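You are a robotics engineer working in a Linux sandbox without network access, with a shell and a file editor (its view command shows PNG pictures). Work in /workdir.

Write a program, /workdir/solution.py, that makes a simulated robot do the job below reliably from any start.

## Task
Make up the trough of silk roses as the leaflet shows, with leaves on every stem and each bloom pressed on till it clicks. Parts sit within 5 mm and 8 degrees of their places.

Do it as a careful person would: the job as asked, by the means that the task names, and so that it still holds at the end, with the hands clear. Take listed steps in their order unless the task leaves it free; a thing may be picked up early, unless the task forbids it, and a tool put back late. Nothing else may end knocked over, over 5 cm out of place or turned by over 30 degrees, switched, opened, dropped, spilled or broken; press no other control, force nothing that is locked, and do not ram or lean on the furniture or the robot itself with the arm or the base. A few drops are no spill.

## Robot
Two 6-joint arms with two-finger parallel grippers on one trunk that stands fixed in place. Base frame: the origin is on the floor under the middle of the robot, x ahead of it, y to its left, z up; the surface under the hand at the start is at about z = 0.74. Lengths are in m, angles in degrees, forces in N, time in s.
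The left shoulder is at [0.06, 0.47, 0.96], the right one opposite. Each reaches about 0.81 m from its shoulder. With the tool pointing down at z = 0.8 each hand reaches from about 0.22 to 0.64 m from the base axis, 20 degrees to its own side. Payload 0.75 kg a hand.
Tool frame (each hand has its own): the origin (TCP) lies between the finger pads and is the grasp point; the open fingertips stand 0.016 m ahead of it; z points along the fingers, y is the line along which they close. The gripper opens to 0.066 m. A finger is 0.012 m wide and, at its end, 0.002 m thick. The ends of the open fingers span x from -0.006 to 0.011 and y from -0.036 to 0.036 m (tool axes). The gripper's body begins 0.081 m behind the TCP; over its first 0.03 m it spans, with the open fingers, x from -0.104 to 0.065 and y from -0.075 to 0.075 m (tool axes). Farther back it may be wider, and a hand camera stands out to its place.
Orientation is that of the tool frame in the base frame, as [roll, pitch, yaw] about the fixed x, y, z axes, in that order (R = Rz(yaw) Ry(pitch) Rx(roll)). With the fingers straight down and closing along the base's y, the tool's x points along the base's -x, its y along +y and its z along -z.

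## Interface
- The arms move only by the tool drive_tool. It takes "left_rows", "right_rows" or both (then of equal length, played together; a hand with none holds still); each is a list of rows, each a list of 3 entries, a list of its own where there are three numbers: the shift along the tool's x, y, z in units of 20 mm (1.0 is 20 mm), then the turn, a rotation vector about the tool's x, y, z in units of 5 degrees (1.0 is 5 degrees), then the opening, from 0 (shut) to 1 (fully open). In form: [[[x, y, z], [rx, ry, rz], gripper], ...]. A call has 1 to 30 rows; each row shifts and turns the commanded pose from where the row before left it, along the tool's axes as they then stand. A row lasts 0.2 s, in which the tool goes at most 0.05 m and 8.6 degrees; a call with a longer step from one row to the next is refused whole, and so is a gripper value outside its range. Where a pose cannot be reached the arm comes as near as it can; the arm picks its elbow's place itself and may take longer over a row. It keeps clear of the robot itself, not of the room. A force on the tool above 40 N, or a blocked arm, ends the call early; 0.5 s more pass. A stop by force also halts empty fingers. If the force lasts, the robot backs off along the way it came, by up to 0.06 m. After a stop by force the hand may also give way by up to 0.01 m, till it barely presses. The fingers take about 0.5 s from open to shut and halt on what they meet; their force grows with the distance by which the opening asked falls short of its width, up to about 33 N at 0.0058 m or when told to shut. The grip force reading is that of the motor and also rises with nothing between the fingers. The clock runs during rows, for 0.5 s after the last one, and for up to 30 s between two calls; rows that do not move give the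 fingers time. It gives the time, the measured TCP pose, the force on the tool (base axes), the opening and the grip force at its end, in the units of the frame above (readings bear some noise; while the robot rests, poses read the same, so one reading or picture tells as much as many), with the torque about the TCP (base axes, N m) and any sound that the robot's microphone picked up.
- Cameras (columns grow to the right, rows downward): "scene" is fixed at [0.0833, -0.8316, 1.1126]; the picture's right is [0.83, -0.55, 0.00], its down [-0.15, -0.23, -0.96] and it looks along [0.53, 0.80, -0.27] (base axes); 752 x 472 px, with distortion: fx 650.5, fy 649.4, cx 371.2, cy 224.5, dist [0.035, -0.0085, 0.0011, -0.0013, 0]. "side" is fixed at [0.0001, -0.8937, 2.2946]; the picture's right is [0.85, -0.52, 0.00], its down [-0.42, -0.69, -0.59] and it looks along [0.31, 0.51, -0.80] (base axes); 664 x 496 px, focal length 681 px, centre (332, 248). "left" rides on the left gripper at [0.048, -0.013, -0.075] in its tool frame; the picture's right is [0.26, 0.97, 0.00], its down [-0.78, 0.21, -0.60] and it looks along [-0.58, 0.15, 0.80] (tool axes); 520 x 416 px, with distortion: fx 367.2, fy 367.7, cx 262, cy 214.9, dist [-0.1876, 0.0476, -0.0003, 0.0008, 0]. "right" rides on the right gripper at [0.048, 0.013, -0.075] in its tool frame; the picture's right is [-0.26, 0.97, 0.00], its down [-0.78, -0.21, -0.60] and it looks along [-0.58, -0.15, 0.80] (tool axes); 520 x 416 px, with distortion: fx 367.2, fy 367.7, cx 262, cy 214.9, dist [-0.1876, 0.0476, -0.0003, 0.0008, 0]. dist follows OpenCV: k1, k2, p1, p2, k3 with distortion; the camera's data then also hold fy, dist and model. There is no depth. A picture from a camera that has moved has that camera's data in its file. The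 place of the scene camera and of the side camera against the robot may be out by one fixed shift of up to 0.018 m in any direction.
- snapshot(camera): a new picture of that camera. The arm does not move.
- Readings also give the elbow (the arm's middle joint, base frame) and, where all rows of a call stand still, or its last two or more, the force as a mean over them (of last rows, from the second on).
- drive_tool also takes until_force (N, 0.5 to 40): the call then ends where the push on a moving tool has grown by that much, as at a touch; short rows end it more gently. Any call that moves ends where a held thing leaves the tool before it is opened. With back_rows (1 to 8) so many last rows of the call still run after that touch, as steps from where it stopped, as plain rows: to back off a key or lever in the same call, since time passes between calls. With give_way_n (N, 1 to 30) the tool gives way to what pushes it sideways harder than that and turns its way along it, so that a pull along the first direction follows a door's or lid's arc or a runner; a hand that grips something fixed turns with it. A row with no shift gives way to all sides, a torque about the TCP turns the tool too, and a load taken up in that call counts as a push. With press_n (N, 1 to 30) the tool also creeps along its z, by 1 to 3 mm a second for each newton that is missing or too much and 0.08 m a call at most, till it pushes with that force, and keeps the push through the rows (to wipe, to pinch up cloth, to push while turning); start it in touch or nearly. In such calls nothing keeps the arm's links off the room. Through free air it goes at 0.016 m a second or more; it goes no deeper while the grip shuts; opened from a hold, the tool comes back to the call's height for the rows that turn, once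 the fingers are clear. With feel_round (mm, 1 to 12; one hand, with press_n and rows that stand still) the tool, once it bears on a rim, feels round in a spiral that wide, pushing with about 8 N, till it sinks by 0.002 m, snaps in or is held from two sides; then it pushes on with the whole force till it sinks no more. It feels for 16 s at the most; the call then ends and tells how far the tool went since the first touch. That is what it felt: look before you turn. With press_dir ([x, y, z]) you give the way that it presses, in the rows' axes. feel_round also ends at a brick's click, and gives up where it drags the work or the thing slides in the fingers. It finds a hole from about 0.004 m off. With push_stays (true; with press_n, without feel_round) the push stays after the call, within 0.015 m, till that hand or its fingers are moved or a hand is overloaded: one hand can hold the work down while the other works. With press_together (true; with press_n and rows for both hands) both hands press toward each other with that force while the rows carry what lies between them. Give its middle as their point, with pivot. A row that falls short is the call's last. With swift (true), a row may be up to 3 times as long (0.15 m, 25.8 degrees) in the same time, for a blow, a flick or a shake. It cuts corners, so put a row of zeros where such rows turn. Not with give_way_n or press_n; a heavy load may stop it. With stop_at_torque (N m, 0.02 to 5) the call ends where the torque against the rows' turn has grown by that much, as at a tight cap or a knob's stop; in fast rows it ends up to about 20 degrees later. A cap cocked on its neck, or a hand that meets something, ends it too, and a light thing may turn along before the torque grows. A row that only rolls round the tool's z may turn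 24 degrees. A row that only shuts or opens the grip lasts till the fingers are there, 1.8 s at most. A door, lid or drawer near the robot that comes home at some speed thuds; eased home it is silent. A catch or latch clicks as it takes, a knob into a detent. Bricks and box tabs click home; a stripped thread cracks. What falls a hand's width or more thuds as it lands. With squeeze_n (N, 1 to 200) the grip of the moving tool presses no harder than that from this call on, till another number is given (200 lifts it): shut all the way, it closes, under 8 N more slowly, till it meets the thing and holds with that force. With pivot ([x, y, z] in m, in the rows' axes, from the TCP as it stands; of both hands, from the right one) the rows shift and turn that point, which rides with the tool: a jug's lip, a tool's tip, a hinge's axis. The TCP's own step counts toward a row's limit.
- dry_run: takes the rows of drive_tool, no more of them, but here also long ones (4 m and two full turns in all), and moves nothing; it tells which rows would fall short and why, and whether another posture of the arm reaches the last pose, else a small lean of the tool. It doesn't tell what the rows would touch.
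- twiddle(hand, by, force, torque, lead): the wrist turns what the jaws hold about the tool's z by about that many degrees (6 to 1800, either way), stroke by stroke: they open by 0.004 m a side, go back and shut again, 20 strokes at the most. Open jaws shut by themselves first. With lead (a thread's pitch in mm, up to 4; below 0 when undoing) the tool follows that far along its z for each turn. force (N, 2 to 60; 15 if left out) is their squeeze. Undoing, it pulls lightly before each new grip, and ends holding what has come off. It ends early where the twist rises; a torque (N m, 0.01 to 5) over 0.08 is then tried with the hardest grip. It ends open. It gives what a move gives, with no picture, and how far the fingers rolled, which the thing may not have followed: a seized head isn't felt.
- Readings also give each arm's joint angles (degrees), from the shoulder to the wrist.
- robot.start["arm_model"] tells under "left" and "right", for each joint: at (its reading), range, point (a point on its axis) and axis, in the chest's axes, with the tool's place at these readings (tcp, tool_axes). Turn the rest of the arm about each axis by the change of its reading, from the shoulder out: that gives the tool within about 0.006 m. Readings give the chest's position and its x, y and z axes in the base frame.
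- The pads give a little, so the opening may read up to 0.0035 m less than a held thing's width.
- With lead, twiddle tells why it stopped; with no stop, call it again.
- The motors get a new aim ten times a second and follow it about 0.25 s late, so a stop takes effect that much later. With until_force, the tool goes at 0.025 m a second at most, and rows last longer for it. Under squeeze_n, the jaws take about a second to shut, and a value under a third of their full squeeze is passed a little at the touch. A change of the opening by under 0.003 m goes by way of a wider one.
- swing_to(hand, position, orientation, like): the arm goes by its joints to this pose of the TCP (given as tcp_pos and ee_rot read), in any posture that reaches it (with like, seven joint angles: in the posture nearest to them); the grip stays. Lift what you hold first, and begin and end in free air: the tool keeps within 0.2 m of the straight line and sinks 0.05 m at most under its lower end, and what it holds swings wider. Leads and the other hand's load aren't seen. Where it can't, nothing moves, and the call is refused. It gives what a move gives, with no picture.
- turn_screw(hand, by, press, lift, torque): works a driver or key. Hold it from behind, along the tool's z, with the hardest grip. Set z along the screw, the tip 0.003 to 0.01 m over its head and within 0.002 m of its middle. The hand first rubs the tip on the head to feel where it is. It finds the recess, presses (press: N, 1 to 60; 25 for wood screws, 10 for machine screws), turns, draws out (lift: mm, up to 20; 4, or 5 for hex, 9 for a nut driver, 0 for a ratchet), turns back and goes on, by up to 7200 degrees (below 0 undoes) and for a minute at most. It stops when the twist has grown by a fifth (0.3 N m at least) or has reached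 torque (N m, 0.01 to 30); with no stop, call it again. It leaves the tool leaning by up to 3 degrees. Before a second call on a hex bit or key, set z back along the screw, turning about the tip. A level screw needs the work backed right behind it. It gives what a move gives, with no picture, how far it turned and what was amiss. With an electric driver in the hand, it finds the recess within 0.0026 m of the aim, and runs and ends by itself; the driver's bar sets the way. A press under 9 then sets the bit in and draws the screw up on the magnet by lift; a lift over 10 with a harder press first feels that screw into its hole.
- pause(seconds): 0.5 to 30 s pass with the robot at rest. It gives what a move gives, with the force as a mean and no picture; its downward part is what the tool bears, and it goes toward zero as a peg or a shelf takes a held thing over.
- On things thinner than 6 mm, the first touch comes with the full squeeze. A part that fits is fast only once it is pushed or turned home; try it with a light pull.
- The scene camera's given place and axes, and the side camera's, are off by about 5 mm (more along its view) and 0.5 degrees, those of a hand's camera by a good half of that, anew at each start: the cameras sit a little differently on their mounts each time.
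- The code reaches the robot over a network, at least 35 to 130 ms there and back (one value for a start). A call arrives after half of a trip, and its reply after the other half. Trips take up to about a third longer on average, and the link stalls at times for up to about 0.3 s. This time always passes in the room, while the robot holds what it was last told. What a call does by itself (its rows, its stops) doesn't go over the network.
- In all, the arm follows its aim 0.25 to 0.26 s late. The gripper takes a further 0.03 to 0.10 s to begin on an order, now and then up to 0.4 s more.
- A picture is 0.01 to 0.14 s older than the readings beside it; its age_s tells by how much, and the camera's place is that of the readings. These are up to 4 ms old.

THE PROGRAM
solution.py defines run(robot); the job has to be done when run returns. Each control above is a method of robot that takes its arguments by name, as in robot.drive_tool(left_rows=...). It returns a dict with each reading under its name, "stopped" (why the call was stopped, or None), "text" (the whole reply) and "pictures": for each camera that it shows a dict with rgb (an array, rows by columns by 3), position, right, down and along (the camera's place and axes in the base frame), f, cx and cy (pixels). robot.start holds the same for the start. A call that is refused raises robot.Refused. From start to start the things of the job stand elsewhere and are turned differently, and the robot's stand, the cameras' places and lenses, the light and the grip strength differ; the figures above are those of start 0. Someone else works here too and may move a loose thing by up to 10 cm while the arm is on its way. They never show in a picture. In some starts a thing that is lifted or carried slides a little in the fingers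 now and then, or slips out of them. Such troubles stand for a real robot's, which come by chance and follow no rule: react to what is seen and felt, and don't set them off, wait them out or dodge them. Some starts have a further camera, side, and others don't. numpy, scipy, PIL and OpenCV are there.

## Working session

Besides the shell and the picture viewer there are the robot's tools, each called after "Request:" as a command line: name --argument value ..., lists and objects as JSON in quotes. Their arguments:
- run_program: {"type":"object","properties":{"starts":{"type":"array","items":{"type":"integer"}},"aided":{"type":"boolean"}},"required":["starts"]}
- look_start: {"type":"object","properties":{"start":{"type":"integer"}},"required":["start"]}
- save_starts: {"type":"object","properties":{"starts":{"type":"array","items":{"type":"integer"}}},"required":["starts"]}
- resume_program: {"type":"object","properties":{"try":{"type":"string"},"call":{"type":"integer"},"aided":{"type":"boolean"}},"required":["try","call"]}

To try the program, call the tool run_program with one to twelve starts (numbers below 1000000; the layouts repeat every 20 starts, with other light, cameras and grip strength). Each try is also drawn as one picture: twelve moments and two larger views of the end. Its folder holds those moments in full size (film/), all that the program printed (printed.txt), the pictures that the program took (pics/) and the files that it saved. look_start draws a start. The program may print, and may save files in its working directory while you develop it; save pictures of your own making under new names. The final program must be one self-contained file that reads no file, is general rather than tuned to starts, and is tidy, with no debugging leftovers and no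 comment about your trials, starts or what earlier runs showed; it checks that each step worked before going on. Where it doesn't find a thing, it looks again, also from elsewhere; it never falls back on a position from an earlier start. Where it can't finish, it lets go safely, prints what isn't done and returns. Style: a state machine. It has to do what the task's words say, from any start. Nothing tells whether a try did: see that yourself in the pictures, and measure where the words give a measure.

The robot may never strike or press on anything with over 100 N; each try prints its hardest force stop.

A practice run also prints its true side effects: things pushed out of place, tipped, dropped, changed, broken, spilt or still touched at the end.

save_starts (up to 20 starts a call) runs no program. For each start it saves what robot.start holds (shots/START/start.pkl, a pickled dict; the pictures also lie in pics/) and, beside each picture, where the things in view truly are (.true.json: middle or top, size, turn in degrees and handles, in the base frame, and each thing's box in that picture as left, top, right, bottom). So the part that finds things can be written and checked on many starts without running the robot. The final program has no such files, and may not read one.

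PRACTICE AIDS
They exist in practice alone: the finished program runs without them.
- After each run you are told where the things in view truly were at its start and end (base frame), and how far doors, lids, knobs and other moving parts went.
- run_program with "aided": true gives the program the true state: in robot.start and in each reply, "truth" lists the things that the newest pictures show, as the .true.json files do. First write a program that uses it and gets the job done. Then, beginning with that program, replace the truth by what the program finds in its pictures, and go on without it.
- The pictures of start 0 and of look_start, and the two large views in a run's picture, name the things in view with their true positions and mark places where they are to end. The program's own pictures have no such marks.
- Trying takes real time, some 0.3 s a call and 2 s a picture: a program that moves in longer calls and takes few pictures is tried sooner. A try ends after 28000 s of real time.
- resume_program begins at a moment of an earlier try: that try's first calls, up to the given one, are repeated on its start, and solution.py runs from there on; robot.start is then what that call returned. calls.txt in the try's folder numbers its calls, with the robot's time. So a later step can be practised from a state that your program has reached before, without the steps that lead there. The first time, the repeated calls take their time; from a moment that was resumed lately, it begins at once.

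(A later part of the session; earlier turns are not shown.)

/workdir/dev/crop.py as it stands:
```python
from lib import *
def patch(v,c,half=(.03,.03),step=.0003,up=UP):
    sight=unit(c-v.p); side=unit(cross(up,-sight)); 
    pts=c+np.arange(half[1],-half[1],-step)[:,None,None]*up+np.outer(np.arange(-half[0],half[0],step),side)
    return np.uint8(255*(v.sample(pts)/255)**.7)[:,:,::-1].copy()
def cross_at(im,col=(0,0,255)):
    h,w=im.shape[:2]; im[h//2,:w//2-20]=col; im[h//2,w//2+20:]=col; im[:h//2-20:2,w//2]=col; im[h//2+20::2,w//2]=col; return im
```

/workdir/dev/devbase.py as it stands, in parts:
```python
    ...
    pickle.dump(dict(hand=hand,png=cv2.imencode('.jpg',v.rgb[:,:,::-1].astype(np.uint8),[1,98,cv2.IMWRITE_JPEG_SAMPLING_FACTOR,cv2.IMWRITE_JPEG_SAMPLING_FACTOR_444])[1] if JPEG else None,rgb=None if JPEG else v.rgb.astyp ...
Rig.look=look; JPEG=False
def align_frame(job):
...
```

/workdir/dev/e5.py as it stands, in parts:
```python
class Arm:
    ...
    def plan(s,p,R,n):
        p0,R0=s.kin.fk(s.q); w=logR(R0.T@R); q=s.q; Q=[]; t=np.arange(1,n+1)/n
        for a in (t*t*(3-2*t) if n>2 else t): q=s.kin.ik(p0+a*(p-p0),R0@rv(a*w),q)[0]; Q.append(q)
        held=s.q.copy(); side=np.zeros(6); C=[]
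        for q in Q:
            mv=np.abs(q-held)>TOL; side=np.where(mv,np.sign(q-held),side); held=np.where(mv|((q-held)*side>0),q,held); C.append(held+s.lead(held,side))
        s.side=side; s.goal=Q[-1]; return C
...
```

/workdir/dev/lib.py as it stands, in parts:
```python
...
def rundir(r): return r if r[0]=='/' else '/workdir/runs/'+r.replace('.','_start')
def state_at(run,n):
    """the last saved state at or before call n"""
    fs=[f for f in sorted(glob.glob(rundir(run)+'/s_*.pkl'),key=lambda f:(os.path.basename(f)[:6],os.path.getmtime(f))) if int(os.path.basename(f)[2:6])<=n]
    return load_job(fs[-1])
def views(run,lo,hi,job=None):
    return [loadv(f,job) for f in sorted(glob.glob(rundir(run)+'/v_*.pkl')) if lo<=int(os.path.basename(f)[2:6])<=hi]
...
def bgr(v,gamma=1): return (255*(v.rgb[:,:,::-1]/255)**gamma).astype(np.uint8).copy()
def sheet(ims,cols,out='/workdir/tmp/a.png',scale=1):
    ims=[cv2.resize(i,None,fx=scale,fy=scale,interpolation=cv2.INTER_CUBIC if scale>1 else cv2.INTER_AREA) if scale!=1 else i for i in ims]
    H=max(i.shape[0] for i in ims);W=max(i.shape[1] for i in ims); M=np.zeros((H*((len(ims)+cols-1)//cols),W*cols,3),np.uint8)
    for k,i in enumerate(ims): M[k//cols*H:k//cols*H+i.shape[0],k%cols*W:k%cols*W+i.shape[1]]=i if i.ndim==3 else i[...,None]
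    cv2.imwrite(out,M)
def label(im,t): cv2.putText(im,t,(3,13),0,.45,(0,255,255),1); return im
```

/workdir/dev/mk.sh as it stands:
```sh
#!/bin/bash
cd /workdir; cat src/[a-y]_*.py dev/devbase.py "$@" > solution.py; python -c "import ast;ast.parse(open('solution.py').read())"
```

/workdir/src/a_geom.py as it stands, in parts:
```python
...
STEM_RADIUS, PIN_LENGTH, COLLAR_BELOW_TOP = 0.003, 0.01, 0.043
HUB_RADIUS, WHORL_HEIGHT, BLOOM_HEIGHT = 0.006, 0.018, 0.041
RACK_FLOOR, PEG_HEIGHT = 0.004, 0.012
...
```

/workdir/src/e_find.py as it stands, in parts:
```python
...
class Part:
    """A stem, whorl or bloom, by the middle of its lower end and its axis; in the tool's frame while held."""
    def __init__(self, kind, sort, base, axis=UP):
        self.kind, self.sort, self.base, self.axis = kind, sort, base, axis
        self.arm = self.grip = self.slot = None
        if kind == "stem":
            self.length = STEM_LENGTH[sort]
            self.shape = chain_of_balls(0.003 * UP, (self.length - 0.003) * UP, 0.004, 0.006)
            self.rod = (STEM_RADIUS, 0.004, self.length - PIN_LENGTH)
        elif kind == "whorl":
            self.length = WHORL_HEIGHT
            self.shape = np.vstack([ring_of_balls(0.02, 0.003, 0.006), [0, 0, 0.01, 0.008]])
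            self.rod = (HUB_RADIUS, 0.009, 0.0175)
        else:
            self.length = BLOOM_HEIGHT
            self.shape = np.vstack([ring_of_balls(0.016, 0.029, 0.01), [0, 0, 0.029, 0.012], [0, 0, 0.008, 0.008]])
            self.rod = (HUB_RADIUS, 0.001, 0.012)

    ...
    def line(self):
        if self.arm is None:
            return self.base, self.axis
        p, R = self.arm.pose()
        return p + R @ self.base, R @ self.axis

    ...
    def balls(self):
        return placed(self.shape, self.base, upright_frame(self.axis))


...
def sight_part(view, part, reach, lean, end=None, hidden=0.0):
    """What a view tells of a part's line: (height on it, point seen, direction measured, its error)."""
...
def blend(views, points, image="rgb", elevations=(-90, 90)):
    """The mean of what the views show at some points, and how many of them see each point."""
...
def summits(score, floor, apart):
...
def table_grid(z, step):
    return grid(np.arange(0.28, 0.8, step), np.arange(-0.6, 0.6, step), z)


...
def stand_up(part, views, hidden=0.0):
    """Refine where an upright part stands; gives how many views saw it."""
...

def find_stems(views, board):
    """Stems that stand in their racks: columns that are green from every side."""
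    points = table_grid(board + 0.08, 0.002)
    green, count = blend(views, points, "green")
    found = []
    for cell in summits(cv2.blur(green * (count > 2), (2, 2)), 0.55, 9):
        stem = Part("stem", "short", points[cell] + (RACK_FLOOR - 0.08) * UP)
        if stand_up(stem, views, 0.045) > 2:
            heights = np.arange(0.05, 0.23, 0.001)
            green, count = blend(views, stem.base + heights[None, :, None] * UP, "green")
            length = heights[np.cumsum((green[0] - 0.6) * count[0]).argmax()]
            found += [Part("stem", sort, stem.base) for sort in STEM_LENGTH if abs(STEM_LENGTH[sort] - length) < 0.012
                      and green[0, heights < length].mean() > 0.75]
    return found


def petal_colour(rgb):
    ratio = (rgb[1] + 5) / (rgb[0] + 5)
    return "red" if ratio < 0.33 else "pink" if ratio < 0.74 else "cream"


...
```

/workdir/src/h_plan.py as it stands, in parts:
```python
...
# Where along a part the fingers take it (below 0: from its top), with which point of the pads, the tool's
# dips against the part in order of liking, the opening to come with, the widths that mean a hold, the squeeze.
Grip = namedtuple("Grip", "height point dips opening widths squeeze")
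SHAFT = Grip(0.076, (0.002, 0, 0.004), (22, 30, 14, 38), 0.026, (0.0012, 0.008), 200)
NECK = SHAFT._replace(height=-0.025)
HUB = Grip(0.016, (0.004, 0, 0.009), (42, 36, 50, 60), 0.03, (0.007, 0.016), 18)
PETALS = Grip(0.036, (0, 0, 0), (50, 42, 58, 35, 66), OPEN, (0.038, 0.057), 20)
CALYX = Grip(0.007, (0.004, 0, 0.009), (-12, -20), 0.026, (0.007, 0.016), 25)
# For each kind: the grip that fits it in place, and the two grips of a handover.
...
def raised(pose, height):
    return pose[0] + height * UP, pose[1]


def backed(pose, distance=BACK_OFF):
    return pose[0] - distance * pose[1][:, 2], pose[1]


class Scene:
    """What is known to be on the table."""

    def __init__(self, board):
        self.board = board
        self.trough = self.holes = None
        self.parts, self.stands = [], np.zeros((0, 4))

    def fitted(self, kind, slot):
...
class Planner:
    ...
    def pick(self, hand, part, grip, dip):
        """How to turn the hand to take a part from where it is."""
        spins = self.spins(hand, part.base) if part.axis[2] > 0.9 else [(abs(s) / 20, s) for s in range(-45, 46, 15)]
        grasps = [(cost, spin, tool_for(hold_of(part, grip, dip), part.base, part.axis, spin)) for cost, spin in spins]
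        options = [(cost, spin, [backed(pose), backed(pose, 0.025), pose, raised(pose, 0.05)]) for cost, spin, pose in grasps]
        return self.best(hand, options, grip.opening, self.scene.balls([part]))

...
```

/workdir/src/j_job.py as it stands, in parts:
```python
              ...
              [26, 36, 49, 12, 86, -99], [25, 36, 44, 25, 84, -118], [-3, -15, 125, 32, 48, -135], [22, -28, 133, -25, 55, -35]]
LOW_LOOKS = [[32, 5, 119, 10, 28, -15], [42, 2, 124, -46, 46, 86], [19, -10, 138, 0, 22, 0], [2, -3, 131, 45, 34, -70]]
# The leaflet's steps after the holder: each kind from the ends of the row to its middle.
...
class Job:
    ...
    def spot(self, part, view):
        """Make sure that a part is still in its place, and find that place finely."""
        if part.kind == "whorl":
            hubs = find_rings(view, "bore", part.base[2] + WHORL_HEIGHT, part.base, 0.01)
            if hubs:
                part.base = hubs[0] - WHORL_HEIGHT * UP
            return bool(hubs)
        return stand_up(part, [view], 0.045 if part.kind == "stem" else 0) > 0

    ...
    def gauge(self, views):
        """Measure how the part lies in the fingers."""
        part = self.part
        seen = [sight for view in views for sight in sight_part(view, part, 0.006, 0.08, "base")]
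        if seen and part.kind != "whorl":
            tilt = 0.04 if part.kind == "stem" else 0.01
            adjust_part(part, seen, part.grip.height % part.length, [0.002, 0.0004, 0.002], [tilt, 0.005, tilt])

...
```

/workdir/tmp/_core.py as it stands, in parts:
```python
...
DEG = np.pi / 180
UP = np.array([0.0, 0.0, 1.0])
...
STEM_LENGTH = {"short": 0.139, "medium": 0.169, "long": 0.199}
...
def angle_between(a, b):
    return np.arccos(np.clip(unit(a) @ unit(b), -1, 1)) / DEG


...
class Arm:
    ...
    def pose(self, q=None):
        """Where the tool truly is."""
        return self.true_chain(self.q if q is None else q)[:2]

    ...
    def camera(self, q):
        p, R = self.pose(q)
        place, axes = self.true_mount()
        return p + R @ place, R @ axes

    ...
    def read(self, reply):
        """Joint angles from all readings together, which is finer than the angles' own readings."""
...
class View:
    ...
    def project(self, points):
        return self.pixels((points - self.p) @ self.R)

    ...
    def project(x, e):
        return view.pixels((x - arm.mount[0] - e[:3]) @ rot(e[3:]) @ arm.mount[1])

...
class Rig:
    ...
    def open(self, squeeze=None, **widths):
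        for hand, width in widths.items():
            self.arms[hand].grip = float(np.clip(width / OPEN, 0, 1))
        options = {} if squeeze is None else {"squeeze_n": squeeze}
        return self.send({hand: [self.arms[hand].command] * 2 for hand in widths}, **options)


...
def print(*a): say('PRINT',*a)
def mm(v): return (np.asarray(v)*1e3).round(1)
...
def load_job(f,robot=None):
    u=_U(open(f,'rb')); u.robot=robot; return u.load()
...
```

```bash
cd /workdir; for s in 2 3 4 5; do echo == $s; grep "PRINT\|call \|->align.*depth\|Error" runs/017_start$s/log.txt | cut -c1-200; done; echo; sed -n '/whorl/,$p' runs/017_start3/log.txt | grep -v "release->\|approach->" | cut -c1-170 | head -50
```

```text
== 2
PRINT pick: the leaf whorl isn't where it was
== 3
315 press->align t=600 cpu 0.0 w 0.0114 hold [ 0.4  0.  -0.4] dip 41.9  depth [ -0.1  -0.8 -36. ]
PRINT hand_over: the left hand missed the cream bloom
== 4
130 press->align t=239 cpu 0.0 w 0.0047 hold [-1.  -0.3  1.1] dip 20.4  depth [ -0.5  -0.4 -33. ]
PRINT choose: no long stem is found
== 5
145 press->align t=265 cpu 0.0 w 0.0046 hold [ 0.8  0.1 -0.6] dip 19.7  depth [ -0.5   0.4 -33.4]
PRINT hand_over: the left hand missed the cream bloom

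247 choose->pick t=469 cpu 1.0 ('whorl', 'leaf', 0) cost 2.9 from [0.47  0.405] left dip 42 spin -29 pass False q [ -6.  17. 143. -54. -33.  17.]
247 pick->approach t=491 cpu 0.5 w 0.0114 hold [ 0.3  0.  -0.3] dip 42.1 
261 align->press t=507 cpu 0.1 w 0.0114 hold [ 0.3  0.  -0.3] dip 42.1 true-est [-0.6  0.3 -0.5] tilt 1/0.4
266 press->release t=515 cpu 0.0 w 0.0114 hold [ 0.3  0.  -0.3] dip 42.1  depth [-1.4  0.6 41.1]
273 verify->choose t=521 cpu 0.1 top off [-0.5  0.2 -0.8] true-est [ 0.5 -0.2 -0.1] tilt 0/0.3 | true-est [ 0.6 -1.2  0.4] tilt 0/0.3
275 choose->pick t=521 cpu 0.8 ('whorl', 'leaf', 5) cost 3.0 from [ 0.44  -0.235] right dip 42 spin 12 pass False q [ 46.  20. 138.  54. -33. -27.]
275 pick->approach t=537 cpu 0.2 w 0.0121 hold [ 0.6  0.  -0.3] dip 41.9 
287 align->press t=550 cpu 0.1 w 0.0121 hold [ 0.6  0.  -0.3] dip 41.9 true-est [ 1.5  0.  -0.4] tilt 1/0.4
290 press->release t=558 cpu 0.1 w 0.0121 hold [ 0.6  0.  -0.3] dip 41.9  depth [-0.5  0.8 42. ]
296 verify->choose t=563 cpu 0.1 top off [-0.9  0.4 -0.8] true-est [ 0.  -1.2 -0. ] tilt 0/0.3 | true-est [ 1.2 -1.3  0.5] tilt 0/0.3
298 choose->pick t=563 cpu 0.6 ('whorl', 'leaf', 1) cost 2.9 from [0.47 0.33] left dip 42 spin 1 pass False q [ 33.  19. 140.  50. -31. -27.]
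298 pick->approach t=580 cpu 0.2 w 0.0114 hold [ 0.4  0.  -0.4] dip 41.9 
310 align->press t=595 cpu 0.1 w 0.0114 hold [ 0.4  0.  -0.4] dip 41.9 true-est [-0.8  0.9 -0.3] tilt 2/1.2
315 press->align t=600 cpu 0.0 w 0.0114 hold [ 0.4  0.  -0.4] dip 41.9  depth [ -0.1  -0.8 -36. ]
317 align->press t=608 cpu 0.1 w 0.0114 hold [ 0.4  0.  -0.4] dip 41.9 true-est [-1.2  0.2  0.4] tilt 1/1.1
323 press->release t=615 cpu 0.1 w 0.0114 hold [ 0.4  0.  -0.4] dip 41.9  depth [-0.7  0.4 40.2]
331 verify->choose t=624 cpu 0.1 top off [-1.4  1.2 -0.5] true-est [ 0.6 -0.4 -0.4] tilt 1/0.8 | true-est [ 1.1 -0.9  0.2] tilt 1/0.8
333 choose->pick t=624 cpu 0.5 ('whorl', 'leaf', 4) cost 3.3 from [ 0.44 -0.31] right dip 42 spin -7 pass False q [ 45.  19. 140.  73. -39. -30.]
333 pick->approach t=642 cpu 0.3 w 0.0117 hold [ 0.1  0.  -0.3] dip 42.1 
345 align->press t=658 cpu 0.1 w 0.0117 hold [ 0.1  0.  -0.3] dip 42.1 true-est [ 1.2  0.  -0. ] tilt 1/0.9
350 press->release t=665 cpu 0.1 w 0.0116 hold [ 0.1  0.  -0.3] dip 42.1  depth [-1.5  1.2 39.1]
356 verify->choose t=671 cpu 0.1 top off [ 2.  -0.3 -0.7] true-est [ 0.6  0.4 -0.1] tilt 1/0.7 | true-est [ 1.  -0.6  0.4] tilt 1/0.7
358 choose->pick t=671 cpu 0.3 ('whorl', 'leaf', 2) cost 3.0 from [0.47  0.255] left dip 42 spin -8 pass False q [ 41.  21. 134.  53. -29. -32.]
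358 pick->approach t=690 cpu 0.2 w 0.0121 hold [-0.  0. -0.] dip 42.0 
372 align->press t=705 cpu 0.1 w 0.0121 hold [-0.  0. -0.] dip 42.0 true-est [0.1 0.5 0.1] tilt 1/0.9
376 press->release t=713 cpu 0.0 w 0.0121 hold [-0.  0. -0.] dip 42.0  depth [ 0.4  0.7 40.3]
383 verify->choose t=720 cpu 0.1 top off [-1.9 -0.1 -0.4] true-est [ 0.9  0.1 -0.5] tilt 0/0.5 | true-est [1.5 0.2 0. ] tilt 0/0.5
385 choose->pick t=720 cpu 0.2 ('whorl', 'leaf', 3) cost 3.4 from [ 0.44  -0.385] right dip 42 spin -27 pass False q [ 40.  19. 138.  90. -45. -33.]
385 pick->approach t=741 cpu 0.4 w 0.0114 hold [-0.7  0.  -0.5] dip 42.1 
399 align->press t=757 cpu 0.1 w 0.0114 hold [-0.7  0.  -0.5] dip 42.1 true-est [ 1.6 -0.8 -3.9] tilt 1/1.5
403 press->release t=764 cpu 0.0 w 0.0114 hold [-0.7  0.  -0.5] dip 42.1  depth [-2.8 -1.2 38.9]
409 verify->choose t=770 cpu 0.1 top off [-1.5  0.8 -0.7] true-est [ 0.5 -0.5 -0.2] tilt 0/0.4 | true-est [ 1.  -0.7  0.3] tilt 0/0.4
411 choose->pick t=770 cpu 0.9 ('bloom', 'cream', 0) cost 6.5 from [ 0.535 -0.312] right dip 50 spin 68 pass True q [   1.   28.  105.   57.   44. -111.]
411 pick->hand_over t=785 cpu 0.2 w 0.046 hold [-0.4  0.  -0.2] dip 50.0 
PRINT hand_over: the left hand missed the cream bloom
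417 hand_over->recover t=816 cpu 2.5 w 0.046 hold [-3.2  0.7 -0.2] dip 50.1 
429 recover->None t=816 cpu 0.0 w 0.046 hold [-3.2  0.7 -0.2] dip 50.1 
END left 6 t 815.8 wall 654
```

```bash
cd /workdir && tail -6 runs/017_start5/log.txt | cut -c1-170; head -2 runs/017_start4/log.txt | cut -c1-330; grep -B2 -A3 "130 press" runs/017_start4/log.txt | cut -c1-170; grep -B2 -A3 "145 press" runs/017_start5/log.txt | cut -c1-170; cd dev; cat > t8.py <<'E'
from crop import *
ims=[]
V=views('017.2',249,251); ims+=[label(bgr(v,.8),v.name) for v in V]
V=views('017.3',418,429); ims+=[label(bgr(v,.8),v.name) for v in V]
sheet(ims,4,scale=.85)
for r,n in(('017.3',429),('017.5',444)):
    j=state_at(r,n); print({h:(a.width,a.pose()[0],(a.q/DEG).round()) for h,a in j.rig.arms.items()},j.part.line())
E
python t8.py
```

```text
423 choose->pick t=754 cpu 0.9 ('bloom', 'cream', 0) cost 6.5 from [ 0.534 -0.312] right dip 50 spin 68 pass True q [   1.   29.  104.   54.   47. -105.]
423 pick->hand_over t=771 cpu 0.2 w 0.0466 hold [0.  0.  1.1] dip 50.0 
PRINT hand_over: the left hand missed the cream bloom
431 hand_over->recover t=800 cpu 1.9 w 0.0466 hold [-3.   0.2  1.7] dip 50.1 
444 recover->None t=800 cpu 0.0 w 0.0466 hold [-3.   0.2  1.7] dip 50.1 
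END left 6 t 800.5 wall 649
frame 0.46 [ 2.   3.3 -1. ]
0 survey->grip_holder t=61 cpu 30.8 board 0.7490 trough [ 580.1  159.8  579.9 -140.2] short(550,343) short(550,271) medium(552,417) medium(622,345) long(620,271) leaf(440,-310) leaf(440,-235) leaf(470,330) leaf(470,255) leaf(440,-385) leaf(470,405) cream(536,-312) red(619,-312) red(535,-390) pink(619,-389) cream(620,-235) pink(5
122 approach->align t=230 cpu 0.2 spin 52 [50. 52. 44. -2. 48. -2.] [ 22.  29.  97. -64. -28.  55.]
126 align->press t=234 cpu 0.1 w 0.0044 hold [-1.  -0.3  1.1] dip 20.4 true-est [-3.5 -3.7  0.9] tilt 1/0.3
130 press->align t=239 cpu 0.0 w 0.0047 hold [-1.  -0.3  1.1] dip 20.4  depth [ -0.5  -0.4 -33. ]
132 align->press t=244 cpu 0.2 w 0.0047 hold [ 1.3 -0.6  2.3] dip 20.1 true-est [-3.7 -3.6  2.8] tilt 1/0.2
137 press->release t=252 cpu 0.1 w 0.0047 hold [ 1.3 -0.6  2.3] dip 20.1  depth [-2.   0.1 38.2]
140 release->verify t=257 cpu 0.0 
137 approach->align t=255 cpu 0.4 spin -16 [ 43.  32.  91.  75. -30. -60.] [ 38.  52.  45.  22.  56. -40.]
141 align->press t=260 cpu 0.2 w 0.0046 hold [ 0.8  0.1 -0.6] dip 19.7 true-est [ 0.9 -0.   0.3] tilt 1/0.0
145 press->align t=265 cpu 0.0 w 0.0046 hold [ 0.8  0.1 -0.6] dip 19.7  depth [ -0.5   0.4 -33.4]
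147 align->press t=270 cpu 0.2 w 0.0046 hold [ 1.   0.1 -0.4] dip 19.5 true-est [ 1.2 -0.2  0.9] tilt 0/0.5
152 press->release t=278 cpu 0.0 w 0.0046 hold [ 1.   0.1 -0.4] dip 19.5  depth [-0.5  0.7 39.6]
155 release->verify t=286 cpu 0.0 
{'left': (0.0179, array([0.4191, 0.0119, 0.9621]), array([ 38.,  40.,  99., -51., -74.,  27.])), 'right': (0.046, array([0.4198, 0.0007, 0.9867]), array([ 45.,  28.,  74.,  33.,  50., -57.]))} (array([0.4193, 0.0033, 0.9529]), array([-0.   , -0.005,  1.   ]))
{'left': (0.0181, array([0.4197, 0.0126, 1.0105]), array([ 37.,  32., 102., -47., -73.,  34.])), 'right': (0.0466, array([ 0.4207, -0.0013,  1.0367]), array([ 44.,  28.,  64.,  28.,  61., -47.]))} (array([0.4207, 0.0023, 1.0014]), array([ 0.0032, -0.0051,  1.    ]))
```

View /workdir/tmp/a.png

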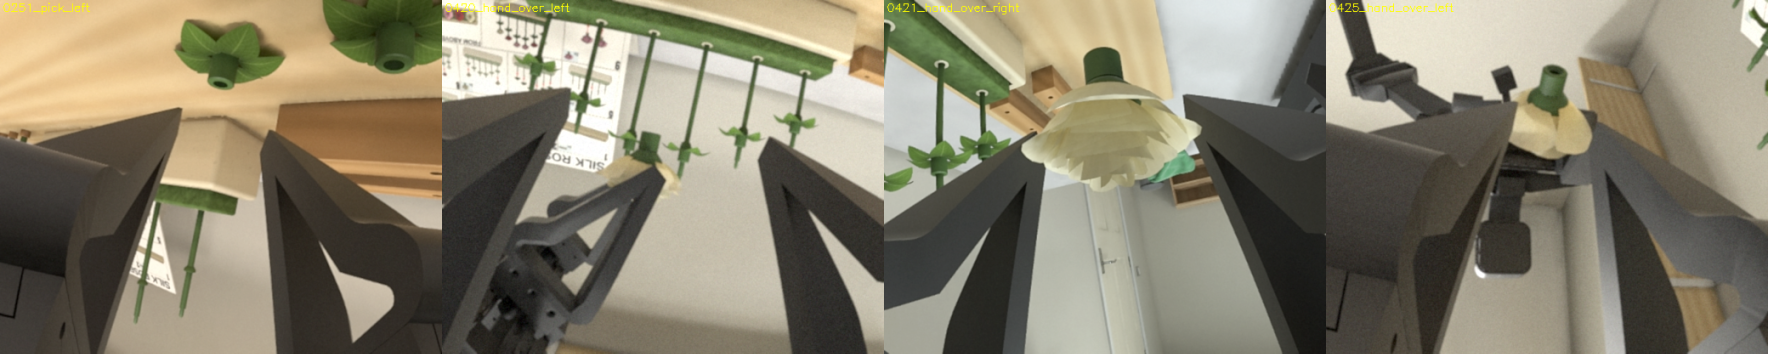

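```bash
cd /workdir/dev; cat > t8.py <<'E'
from crop import *
ims=[]
for r,n0,n1 in(('017.3',417,429),('017.5',431,444)):
    j=load_job(rundir(r)+f'/s_{n0:04d}_hand_over.pkl'); j2=state_at(r,n1)
    for v in views(r,n0,n1,j):
        for h,a in j.rig.arms.items(): a.q=v.d['qs'][h]
        b,ax=j.part.line(); s=sight_part(v,j.part,.006,.08,'base')
        print(r,v.name,'elev',round(90-angle_between(v.p-b,UP)),[(h,mm((p-b-h*ax)@w),w.round(2)) for h,p,w,e in s])
        im=cross_at(patch(v,b+.0*UP,(.028,.03),.0002))
        for k in(5,10,15): im[150-5*k,100:110]=(255,0,0)
        ims.append(label(im,v.name))
sheet(ims,6)
j=state_at('017.2',251); p=j.plan.what[0]; v=views('017.2',251,251,j)[0]; print('elev',90-angle_between(v.p-p.base-.018*UP,UP))
E
python t8.py
```

```text
017.3 0420_hand_over_left elev 6 [(0.001, np.float64(-0.2), array([-0.01, -1.  , -0.  ])), (0.012, np.float64(-0.2), array([-0.01, -1.  , -0.  ])), (0, np.float64(2.0), array([ 0.09, -0.  ,  1.  ]))]
017.3 0421_hand_over_right elev 36 [(0.001, np.float64(-1.9), array([ 0.98, -0.21,  0.  ])), (0.012, np.float64(-1.5), array([ 0.98, -0.21,  0.  ])), (0, np.float64(1.2), array([0.12, 0.57, 0.81]))]
017.3 0425_hand_over_left elev -27 [(0.001, np.float64(0.2), array([-0.98, -0.19, -0.  ])), (0.012, np.float64(-0.2), array([-0.98, -0.19, -0.  ])), (0, np.float64(2.6), array([-0.09,  0.46,  0.88]))]
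017.5 0435_hand_over_left elev 7 [(0.001, np.float64(-0.9), array([-0., -1., -0.])), (0.012, np.float64(-0.8), array([-0., -1., -0.])), (0, np.float64(1.7), array([ 0.12, -0.  ,  0.99]))]
017.5 0436_hand_over_right elev 37 [(0.001, np.float64(-1.0), array([ 0.97, -0.23, -0.  ])), (0.012, np.float64(-1.2), array([ 0.97, -0.23, -0.  ])), (0, np.float64(2.9), array([0.13, 0.56, 0.82]))]
017.5 0440_hand_over_left elev -26 [(0.001, np.float64(-0.7), array([-0.98, -0.18,  0.  ])), (0.012, np.float64(-0.7), array([-0.98, -0.18,  0.  ])), (0, np.float64(2.2), array([-0.08,  0.44,  0.89]))]
elev 23.865073780475313
```

View /workdir/tmp/a.png

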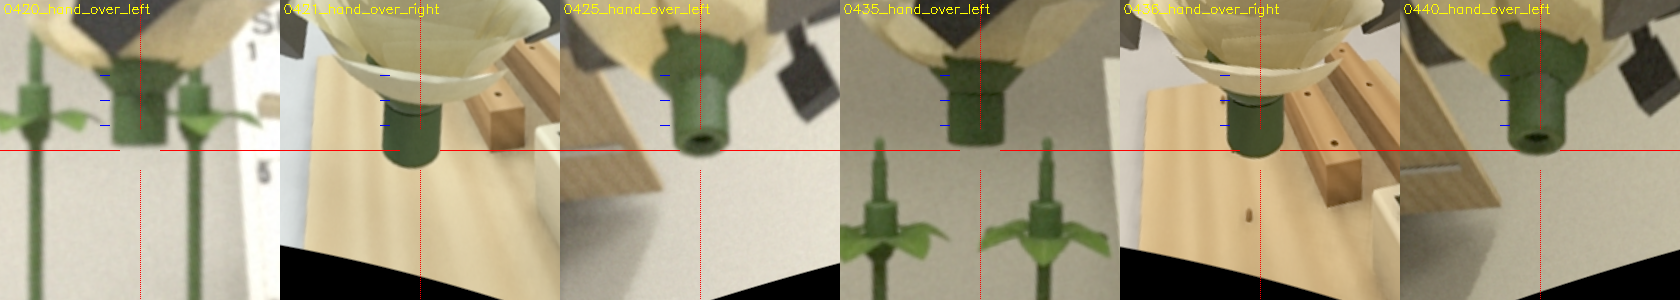

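```bash
cd /workdir && python - <<'E'
s=open('src/h_plan.py').read()
s=s.replace('''Grip = namedtuple("Grip", "height point dips opening widths squeeze")
SHAFT = Grip(0.076, (0.002, 0, 0.004), (22, 30, 14, 38), 0.026, (0.0012, 0.008), 200)''','''Grip = namedtuple("Grip", "height point dips opening widths squeeze play")
SHAFT = Grip(0.076, (0.002, 0, 0.004), (22, 30, 14, 38), 0.026, (0.0012, 0.008), 200, 0.0004)''')
s=s.replace("0.03, (0.007, 0.016), 18)","0.03, (0.007, 0.016), 18, 0.0004)").replace("(0.038, 0.057), 20)","(0.038, 0.057), 20, 0.002)")
s=s.replace("CALYX = Grip(0.007, (0.004, 0, 0.009), (-12, -20), 0.026, (0.007, 0.016), 25)","CALYX = Grip(0.0025, (0.004, 0, 0.009), (-12, -20), 0.026, (0.007, 0.015), 25, 0.0004)")
s=s.replace("the widths that mean a hold, the squeeze.","the widths that mean a hold, the squeeze,\n# and how far off the middle between the fingers the part may then lie.")
s=s.replace('''class Scene:''','''def lookout(part, pose):
    """The pose from which a hand sees a part just before it takes it."""
    return raised(backed(pose), 0.022 if part.kind == "whorl" else 0)


class Scene:''')
s=s.replace("[(cost, spin, [backed(pose), backed(pose, 0.025), pose, raised(pose, 0.05)]) for cost, spin, pose in grasps]","[(cost, spin, [lookout(part, pose), backed(pose, 0.025), pose, raised(pose, 0.05)])\n                   for cost, spin, pose in grasps]")
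open('src/h_plan.py','w').write(s)
s=open('src/j_job.py').read()
s=s.replace("[0.002, 0.0004, 0.002], [tilt","[0.002, part.grip.play, 0.002], [tilt")
s=s.replace('''        return stand_up(part, [view], 0.045 if part.kind == "stem" else 0) > 0''','''        return stand_up(part, [view], 0.045 if part.kind == "stem" else 0) > 0 or part.kind == "bloom"''')
open('src/j_job.py','w').write(s)
s=open('src/e_find.py').read()
s=s.replace("self.rod = (HUB_RADIUS, 0.001, 0.012)","self.rod = (CALYX_RADIUS, 0.001, 0.011)")
open('src/e_find.py','w').write(s)
s=open('src/a_geom.py').read()
s=s.replace("HUB_RADIUS, WHORL_HEIGHT, BLOOM_HEIGHT = 0.006, 0.018, 0.041","HUB_RADIUS, WHORL_HEIGHT, CALYX_RADIUS, BLOOM_HEIGHT = 0.006, 0.018, 0.0056, 0.041")
open('src/a_geom.py','w').write(s)
E
cd dev; cat > t11.py <<'E'
from lib import *
for run in sys.argv[1:]:
    job=state_at(run,50); V=views(run,0,50,job); board=job.scene.board
    points = table_grid(board + 0.08, 0.002); green, count = blend(V, points, "green"); sc=cv2.blur(green * (count > 2), (2, 2))
    for cell in summits(sc, 0.4, 9):
        stem = Part("stem", "short", points[cell] + (RACK_FLOOR - 0.08) * UP); n=stand_up(stem, V, 0.045)
        if n<2: continue
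        heights = np.arange(0.05, 0.23, 0.001); g, c = blend(V, stem.base + heights[None, :, None] * UP, "green")
        length = heights[np.cumsum((g[0] - 0.6) * c[0]).argmax()]
        print(run,mm(stem.base[:2]),'sc %.2f cnt %d n %d len %.3f mean %.2f'%(sc[cell],count[cell],n,length,g[0,heights<=length].mean()),''.join(str(int(x*9.9)) for x in g[0,::5]),c[0,::30])
E
python t11.py 017.4 017.2 016.11
```

```text
017.4 [549.9 343.1] sc 0.95 cnt 9 n 9 len 0.138 mean 0.98 999999999999999998100001111122111100 [ 9.  9. 10. 10.  9.  8.]
017.4 [549.9 271.1] sc 0.86 cnt 11 n 9 len 0.137 mean 0.96 999999999999999996100000000001111111 [15. 11. 10. 10.  9.  6.]
017.4 [551.8 416.7] sc 0.78 cnt 8 n 5 len 0.167 mean 0.93 888888889999999999999997000000000000 [8. 8. 7. 6. 5. 5.]
017.4 [444.8 124.5] sc 0.78 cnt 18 n 3 len 0.083 mean 0.78 997666754333322332110000001111112111 [19. 18. 15. 13. 12. 10.]
017.4 [444.5 151.4] sc 0.72 cnt 19 n 2 len 0.082 mean 0.76 997676654333333222211000000011232222 [19. 18. 15. 12. 12.  9.]
017.4 [444.6 172.8] sc 0.71 cnt 17 n 4 len 0.081 mean 0.72 997556652222222222110000001122211331 [19. 17. 17. 15. 11.  8.]
017.4 [621.3 344.6] sc 0.70 cnt 7 n 6 len 0.161 mean 0.90 778888999999898998988783000000000000 [7. 7. 7. 9. 8. 8.]
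017.4 [620.3 271.4] sc 0.68 cnt 9 n 6 len 0.196 mean 0.90 778888888888888999999999999996000000 [10.  9.  7.  8.  9.  6.]
017.4 [ 448.2 -136.9] sc 0.66 cnt 16 n 2 len 0.077 mean 0.81 998766433222222222100000000000000000 [17. 16. 14. 13. 12. 11.]
017.4 [446.6  48.3] sc 0.66 cnt 17 n 2 len 0.079 mean 0.74 997556533221323211110000010000000111 [19. 17. 16. 15. 12.  9.]
017.4 [ 445.8 -148.9] sc 0.62 cnt 16 n 2 len 0.079 mean 0.74 997566543211100111110000000000000000 [19. 16. 14. 14. 12.  9.]
017.4 [ 473.6 -145. ] sc 0.61 cnt 18 n 2 len 0.063 mean 0.80 986543233433321000000000000000000000 [18. 16. 14. 14. 12.  7.]
017.4 [660.8 436.2] sc 0.59 cnt 4 n 2 len 0.155 mean 0.71 555555777777998666666633333343000000 [5. 4. 3. 3. 3. 2.]
017.4 [618.2 415.1] sc 0.56 cnt 7 n 3 len 0.197 mean 0.87 666677777888889999999999999998000000 [8. 7. 7. 4. 3. 3.]
017.4 [432.4 -92.5] sc 0.56 cnt 16 n 2 len 0.050 mean 0.52 555555545323321111111111100000010001 [18. 15. 13. 11. 11. 10.]
017.4 [446.3 202.5] sc 0.51 cnt 17 n 3 len 0.050 mean 0.44 434444332123333221111001111221113310 [17. 17. 16. 13.  8.  8.]
017.4 [583.4 411. ] sc 0.47 cnt 7 n 4 len 0.050 mean 0.33 344455444444443333333333333333100000 [8. 7. 7. 6. 5. 6.]
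017.4 [446.3 220.3] sc 0.46 cnt 15 n 2 len 0.050 mean 0.27 223334331122222220111111001112331000 [15. 16. 14. 12. 10.  6.]
017.4 [ 444.  -187.5] sc 0.42 cnt 16 n 3 len 0.050 mean 0.32 333333332221211100000010000000000000 [19. 16. 14. 11. 11.  7.]
017.4 [ 423.2 -193.4] sc 0.42 cnt 17 n 4 len 0.050 mean 0.24 233333322222110100000000000011200001 [17. 17. 16. 10. 10.  7.]
017.2 [550.2 343.2] sc 0.91 cnt 10 n 9 len 0.138 mean 0.97 999999999999999999200000000011111000 [ 9. 10. 11. 10.  9.  9.]
017.2 [550.2 271.2] sc 0.88 cnt 13 n 8 len 0.137 mean 0.98 999999999999999997101100000111111211 [15. 13. 11. 10.  8.  5.]
017.2 [552.4 416.8] sc 0.83 cnt 7 n 5 len 0.167 mean 0.97 899999999999999999999998000000000000 [7. 7. 7. 6. 5. 5.]
017.2 [620.8 271.4] sc 0.80 cnt 10 n 6 len 0.196 mean 0.97 899999999999999999999999999997000000 [10. 10.  8.  8.  8.  6.]
017.2 [621.9 344.6] sc 0.77 cnt 7 n 5 len 0.160 mean 0.95 888899999999999999999873000000000000 [8. 7. 8. 8. 8. 7.]
017.2 [445.  124.4] sc 0.72 cnt 18 n 2 len 0.082 mean 0.76 997667753233222332110000000111021122 [20. 18. 15. 13. 11. 10.]
017.2 [659.2 435.6] sc 0.72 cnt 4 n 2 len 0.126 mean 0.75 455577777777998644666433333344000000 [6. 4. 3. 3. 3. 2.]
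017.2 [445.1 152.7] sc 0.72 cnt 19 n 2 len 0.081 mean 0.76 997666653233322222210000000012223331 [19. 19. 16. 13. 12. 10.]
017.2 [618.9 415.3] sc 0.72 cnt 7 n 3 len 0.196 mean 0.95 788888999999999999999999999998000000 [8. 7. 6. 5. 3. 3.]
017.2 [445.9   9.6] sc 0.68 cnt 19 n 2 len 0.080 mean 0.76 998556631233221111100000000001000011 [21. 19. 18. 14. 10.  9.]
017.2 [447.1  31. ] sc 0.68 cnt 19 n 2 len 0.079 mean 0.78 998666543212222211000000000000000111 [22. 19. 17. 13. 11. 10.]
017.2 [445.2 -86.7] sc 0.67 cnt 18 n 2 len 0.080 mean 0.72 997556633112221111100000000000000000 [19. 17. 14. 13. 13. 11.]
017.2 [446.3 170.8] sc 0.66 cnt 18 n 3 len 0.061 mean 0.92 997556543223322322100000001111111223 [19. 18. 15. 15. 11.  9.]
017.2 [ 444.1 -150.8] sc 0.65 cnt 17 n 2 len 0.081 mean 0.71 996556643122211111100000000000000000 [19. 17. 15. 14. 12.  9.]
017.2 [430.2 -34.2] sc 0.63 cnt 19 n 2 len 0.050 mean 0.37 334556554432212111112000011100000000 [19. 19. 17. 14. 12. 10.]
017.2 [431.   33.6] sc 0.61 cnt 18 n 2 len 0.050 mean 0.36 345556665432212211110222111100000000 [20. 18. 17. 15. 12.  9.]
017.2 [430.4 -67. ] sc 0.61 cnt 19 n 2 len 0.050 mean 0.37 344566556433212221111110000000000000 [19. 17. 16. 14. 13. 10.]
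017.2 [430.2 -73.3] sc 0.59 cnt 17 n 2 len 0.050 mean 0.37 334555555433222211001110000000000000 [19. 17. 16. 14. 12. 10.]
017.2 [430.3  96.8] sc 0.58 cnt 17 n 2 len 0.050 mean 0.44 445555555432212211211000101120111011 [18. 17. 15. 13. 12.  9.]
017.2 [432.3   0.3] sc 0.58 cnt 19 n 2 len 0.050 mean 0.53 555555454433221121200112221000000000 [19. 19. 17. 13. 11.  8.]
017.2 [429.7  85.1] sc 0.54 cnt 18 n 2 len 0.050 mean 0.40 334555555532211222112221121120001101 [20. 18. 15. 14. 13. 11.]
017.2 [447.6 196.8] sc 0.51 cnt 17 n 3 len 0.050 mean 0.47 444445332212333222211000011211112221 [19. 17. 15. 13.  9.  8.]
017.2 [584.8 411.3] sc 0.51 cnt 7 n 4 len 0.050 mean 0.33 344445444455543333333333333333100000 [8. 7. 7. 5. 5. 5.]
017.2 [ 443.4 -187.3] sc 0.49 cnt 17 n 3 len 0.050 mean 0.38 333334332112212221110000000000000000 [18. 17. 14. 13. 10.  8.]
017.2 [446.8 225.2] sc 0.45 cnt 15 n 2 len 0.050 mean 0.30 344444332212222232211110101111100000 [16. 15. 14. 13. 10.  7.]
017.2 [414.7 205.8] sc 0.42 cnt 16 n 2 len 0.050 mean 0.20 133333322222111000011112233543332111 [15. 15. 15. 13.  9.  9.]
017.2 [ 443.9 -199.7] sc 0.42 cnt 16 n 2 len 0.050 mean 0.33 333333332112211111101100000000000000 [18. 16. 14. 13. 11.  8.]
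017.2 [ 469.3 -184.1] sc 0.41 cnt 17 n 2 len 0.050 mean 0.22 222343233322221110000000001000000000 [18. 17. 14. 13. 10.  9.]
017.2 [ 429.4 -166.7] sc 0.41 cnt 17 n 3 len 0.050 mean 0.33 333444334432111212212222221000111110 [18. 17. 15. 13. 11.  9.]
016.11 [548.8 343.6] sc 0.97 cnt 11 n 9 len 0.138 mean 0.98 999999999999999999100000000000001100 [10. 10. 11. 11.  9.  9.]
016.11 [550.6 417.2] sc 0.95 cnt 7 n 4 len 0.168 mean 0.99 999999999999999999999998000000000000 [7. 7. 5. 5. 4. 5.]
016.11 [620.5 345.3] sc 0.93 cnt 8 n 5 len 0.166 mean 0.97 999999999999999999999996000000000000 [9. 8. 8. 9. 8. 6.]
016.11 [549.  271.6] sc 0.93 cnt 13 n 9 len 0.139 mean 0.96 999999999999999999300101000011111111 [14. 13. 11. 10.  9.  8.]
016.11 [616.7 415.6] sc 0.85 cnt 6 n 4 len 0.196 mean 0.96 999999999999999999999999898986000000 [7. 6. 6. 5. 4. 4.]
016.11 [619.3 272.2] sc 0.82 cnt 10 n 7 len 0.198 mean 0.95 999999999999999999999999999988100000 [12. 10.  9.  9.  9.  7.]
016.11 [ 446.5 -131.4] sc 0.75 cnt 17 n 2 len 0.079 mean 0.80 998676543333222222110000000000000000 [20. 17. 14. 13. 11. 11.]
016.11 [445.7 120.3] sc 0.71 cnt 17 n 2 len 0.080 mean 0.78 998666644233223234211000000111112221 [19. 17. 14. 12. 11. 10.]
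016.11 [443.6 171.3] sc 0.69 cnt 16 n 4 len 0.081 mean 0.73 996566643223322222210000112123222230 [20. 16. 15. 13.  9.  8.]
016.11 [444.3 156.4] sc 0.69 cnt 16 n 3 len 0.081 mean 0.75 997656653333322222200000001234331111 [20. 16. 15. 13. 11.  8.]
016.11 [444.1 138.9] sc 0.69 cnt 17 n 3 len 0.082 mean 0.74 997656654422333322210000001001111233 [19. 16. 14. 14. 11. 11.]
016.11 [445.1   0.5] sc 0.68 cnt 19 n 3 len 0.081 mean 0.74 997656643221211111100000000000000000 [19. 19. 15. 13. 11.  9.]
016.11 [446.3  43.5] sc 0.68 cnt 19 n 2 len 0.079 mean 0.77 998666543221123221100000000000000011 [19. 18. 17. 13. 12.  9.]
016.11 [446.7 -10.8] sc 0.68 cnt 19 n 2 len 0.079 mean 0.77 998566543222112111000000010000000000 [19. 19. 17. 12. 10.  9.]
016.11 [447.2 -64.4] sc 0.64 cnt 17 n 2 len 0.064 mean 0.94 999555432212222221000000000000000000 [18. 17. 15. 14. 12. 10.]
016.11 [431.4 -31.5] sc 0.63 cnt 17 n 2 len 0.050 mean 0.47 455555555432212111111100011110000000 [20. 17. 16. 15. 11.  8.]
016.11 [431.8  60.7] sc 0.63 cnt 16 n 2 len 0.050 mean 0.51 555566445332221221112112220000001110 [18. 16. 15. 14. 12. 10.]
016.11 [445.8 101. ] sc 0.62 cnt 16 n 2 len 0.062 mean 0.92 997556523122223222100000000110000121 [19. 16. 14. 13. 10. 10.]
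016.11 [ 446.  -153.4] sc 0.61 cnt 18 n 2 len 0.062 mean 0.92 998546543122222111100000000010000000 [19. 18. 15. 13. 13.  7.]
016.11 [467.7 140.5] sc 0.61 cnt 18 n 2 len 0.061 mean 0.95 998555433211100000000000000011000111 [20. 18. 15. 14. 12.  6.]
016.11 [429.1 -77. ] sc 0.60 cnt 18 n 3 len 0.050 mean 0.39 333455556643221211111110000011000000 [18. 16. 15. 14. 12. 11.]
016.11 [432.3 -97.7] sc 0.58 cnt 17 n 2 len 0.050 mean 0.56 555555545332211111111101000000000000 [17. 16. 15. 13. 13. 11.]
016.11 [446.3 200.3] sc 0.56 cnt 16 n 5 len 0.050 mean 0.47 444445344223333332100001112211122100 [17. 14. 13. 12.  9.  8.]
016.11 [587.5 412.5] sc 0.56 cnt 7 n 4 len 0.050 mean 0.38 344444444444454433333333333444220000 [7. 6. 6. 5. 5. 4.]
016.11 [444.3 216.5] sc 0.50 cnt 14 n 4 len 0.050 mean 0.31 333444431122222212211101012222211000 [16. 14. 14. 13.  9.  7.]
016.11 [ 432.3 -206. ] sc 0.45 cnt 17 n 3 len 0.050 mean 0.31 333344323332000110011111100011110000 [18. 17. 15. 13. 11.  8.]
016.11 [ 446.9 -176.9] sc 0.44 cnt 16 n 2 len 0.050 mean 0.53 544434332112122222100000000000000000 [19. 17. 15. 13. 10.  7.]
016.11 [ 432.7 -190. ] sc 0.44 cnt 16 n 2 len 0.050 mean 0.35 333334443232111111000000111110001111 [19. 16. 16. 13. 10.  7.]
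016.11 [416.  209.7] sc 0.44 cnt 16 n 3 len 0.050 mean 0.25 223343333322110000011122354442110000 [15. 16. 12. 11.  8.  6.]
016.11 [667.7 331.1] sc 0.41 cnt 7 n 2 len 0.050 mean 0.36 333333344444322222221000000000000000 [8. 8. 8. 9. 8. 5.]
016.11 [402.9 141.3] sc 0.41 cnt 17 n 2 len 0.050 mean 0.12 111122343333231100000000001122322221 [17. 17. 14. 12.  8.  9.]
016.11 [681.1 328.7] sc 0.41 cnt 6 n 2 len 0.050 mean 0.29 233333334443322222211110000000000000 [7. 7. 7. 8. 6. 5.]
016.11 [414.4 180.6] sc 0.41 cnt 17 n 4 len 0.050 mean 0.28 233223332222111000012223333454443310 [18. 17. 15. 13.  8.  7.]
```

```bash
cd /workdir && python - <<'E'
s=open('src/e_find.py').read()
a=s.index('def find_stems'); b=s.index('def petal_colour')
s=s[:a]+'''def find_stems(views, board):
    """Stems that stand in their racks: columns that are green from every side."""
    points = table_grid(board + RACK_FLOOR, 0.002)
    layers = [blend(views, points + height * UP, "green") for height in (0.085, 0.105, 0.125)]
    found = []
    for cell in summits(cv2.blur(np.mean([green * (count > 2) for green, count in layers], 0), (2, 2)), 0.45, 9):
        stem = Part("stem", "short", points[cell])
        if stand_up(stem, views, 0.06) > 1:
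            heights = np.arange(0.05, 0.23, 0.001)
            green, count = blend(views, stem.base + heights[None, :, None] * UP, "green")
            length = heights[np.cumsum((green[0] - 0.6) * count[0]).argmax()]
            found += [Part("stem", sort, stem.base) for sort, full in STEM_LENGTH.items()
                      if abs(full - 0.003 - length) < 0.013 and green[0, heights < length].mean() > 0.8]
    return found


'''+s[b:]
open('src/e_find.py','w').write(s)
s=open('src/j_job.py').read()
s=s.replace("LOW_LOOKS = [[32, 5, 119, 10, 28, -15], [42, 2, 124, -46, 46, 86], [19, -10, 138, 0, 22, 0], [2, -3, 131, 45, 34, -70]]","LOW_LOOKS = [[32, 5, 119, 10, 28, -15], [42, 2, 124, -46, 46, 86], [19, -10, 138, 0, 22, 0], [2, -3, 131, 45, 34, -70],\n             [-12, -4, 130, 42, 32, -62], [6, -14, 138, -8, 16, 12]]")
open('src/j_job.py','w').write(s)
E
cd dev; cat > t11.py <<'E'
from lib import *
for run in sys.argv[1:]:
    job=state_at(run,50); V=views(run,0,50,job); P=find_stems(V,job.scene.board); print(run,len(P),*sorted(f'{p.sort[0]}{p.base[0]*1e3:.0f},{p.base[1]*1e3:.0f}' for p in P))
a=job.rig.arms['left']; v=V[0]
for q in LOW_LOOKS:
    q=np.array(q)*DEG; v.p,v.R=a.camera(q); b=a.balls(q,.066); print(v.p,a.pose(q)[0],(b[:,2]-b[:,3]).min().round(3),v.project(np.array([[.618,.415,.85],[.55,.415,.85],[.62,.27,.85],[.535,.389,.765]])).round().ravel())
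E
python t11.py 017.4 017.2 017.3 017.5 016.11 016.0 016.1 016.10
```

```text
017.4 6 l618,415 l620,271 m552,417 m621,345 s550,271 s550,343
017.2 6 l619,415 l621,271 m553,417 m622,345 s550,271 s550,343
017.3 6 l617,415 l621,271 m551,416 m621,345 s550,271 s550,343
017.5 6 l618,415 l621,271 m551,417 m622,345 s550,271 s550,343
016.11 6 l617,416 l619,272 m551,417 m620,345 s549,272 s549,344
016.0 6 l621,416 l622,272 m554,417 m623,345 s551,271 s551,343
016.1 6 l620,415 l622,271 m552,416 m623,344 s551,271 s551,343
016.10 6 l618,415 l620,272 m552,417 m622,344 s549,271 s549,343
[0.343  0.2648 0.9555] [0.4123 0.2239 0.9109] 0.894 [682. 232. -99. -99. 451. 247. 641.  44.]
[0.3218 0.2584 0.954 ] [0.4002 0.2934 0.9208] 0.903 [283. 215. 325. 196. 129. 177. 314.  87.]
[0.3023 0.3679 0.9508] [0.3829 0.354  0.9085] 0.892 [367. 259. 382. 231. 209. 247. 350. 120.]
[0.3452 0.421  0.9502] [0.4159 0.3768 0.9113] 0.892 [445. 242. 443. 201. 271. 237. 400.  78.]
[0.3537 0.4946 0.9596] [0.4358 0.477  0.9217] 0.903 [232. 197. 212. 153.  84. 177. 204.  40.]
[0.333  0.4253 0.974 ] [0.4203 0.4353 0.9464] 0.93 [220. 138. 226.  97.  55. 103. 219. -22.]
```

```bash
cd /workdir && sed -i 's/Rig.look=look; JPEG=False/Rig.look=look; JPEG=True/' dev/devbase.py && dev/mk.sh dev/x0.py; cat > dev/rep.sh <<'E'
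#!/bin/bash
# rep.sh RUN : troubles of every start of a run
for d in $(ls -d /workdir/runs/$1_start* | sort -t t -k3 -n); do echo "== ${d##*/} $(tail -1 $d/log.txt | cut -c1-80)"; grep "PRINT\|   call \|press->align\|Error" $d/log.txt | grep -v "heard: snap'\]" | cut -c1-${2:-160} | head -${3:-12}; done
E
chmod +x dev/rep.sh
```

```text
(no output)
```

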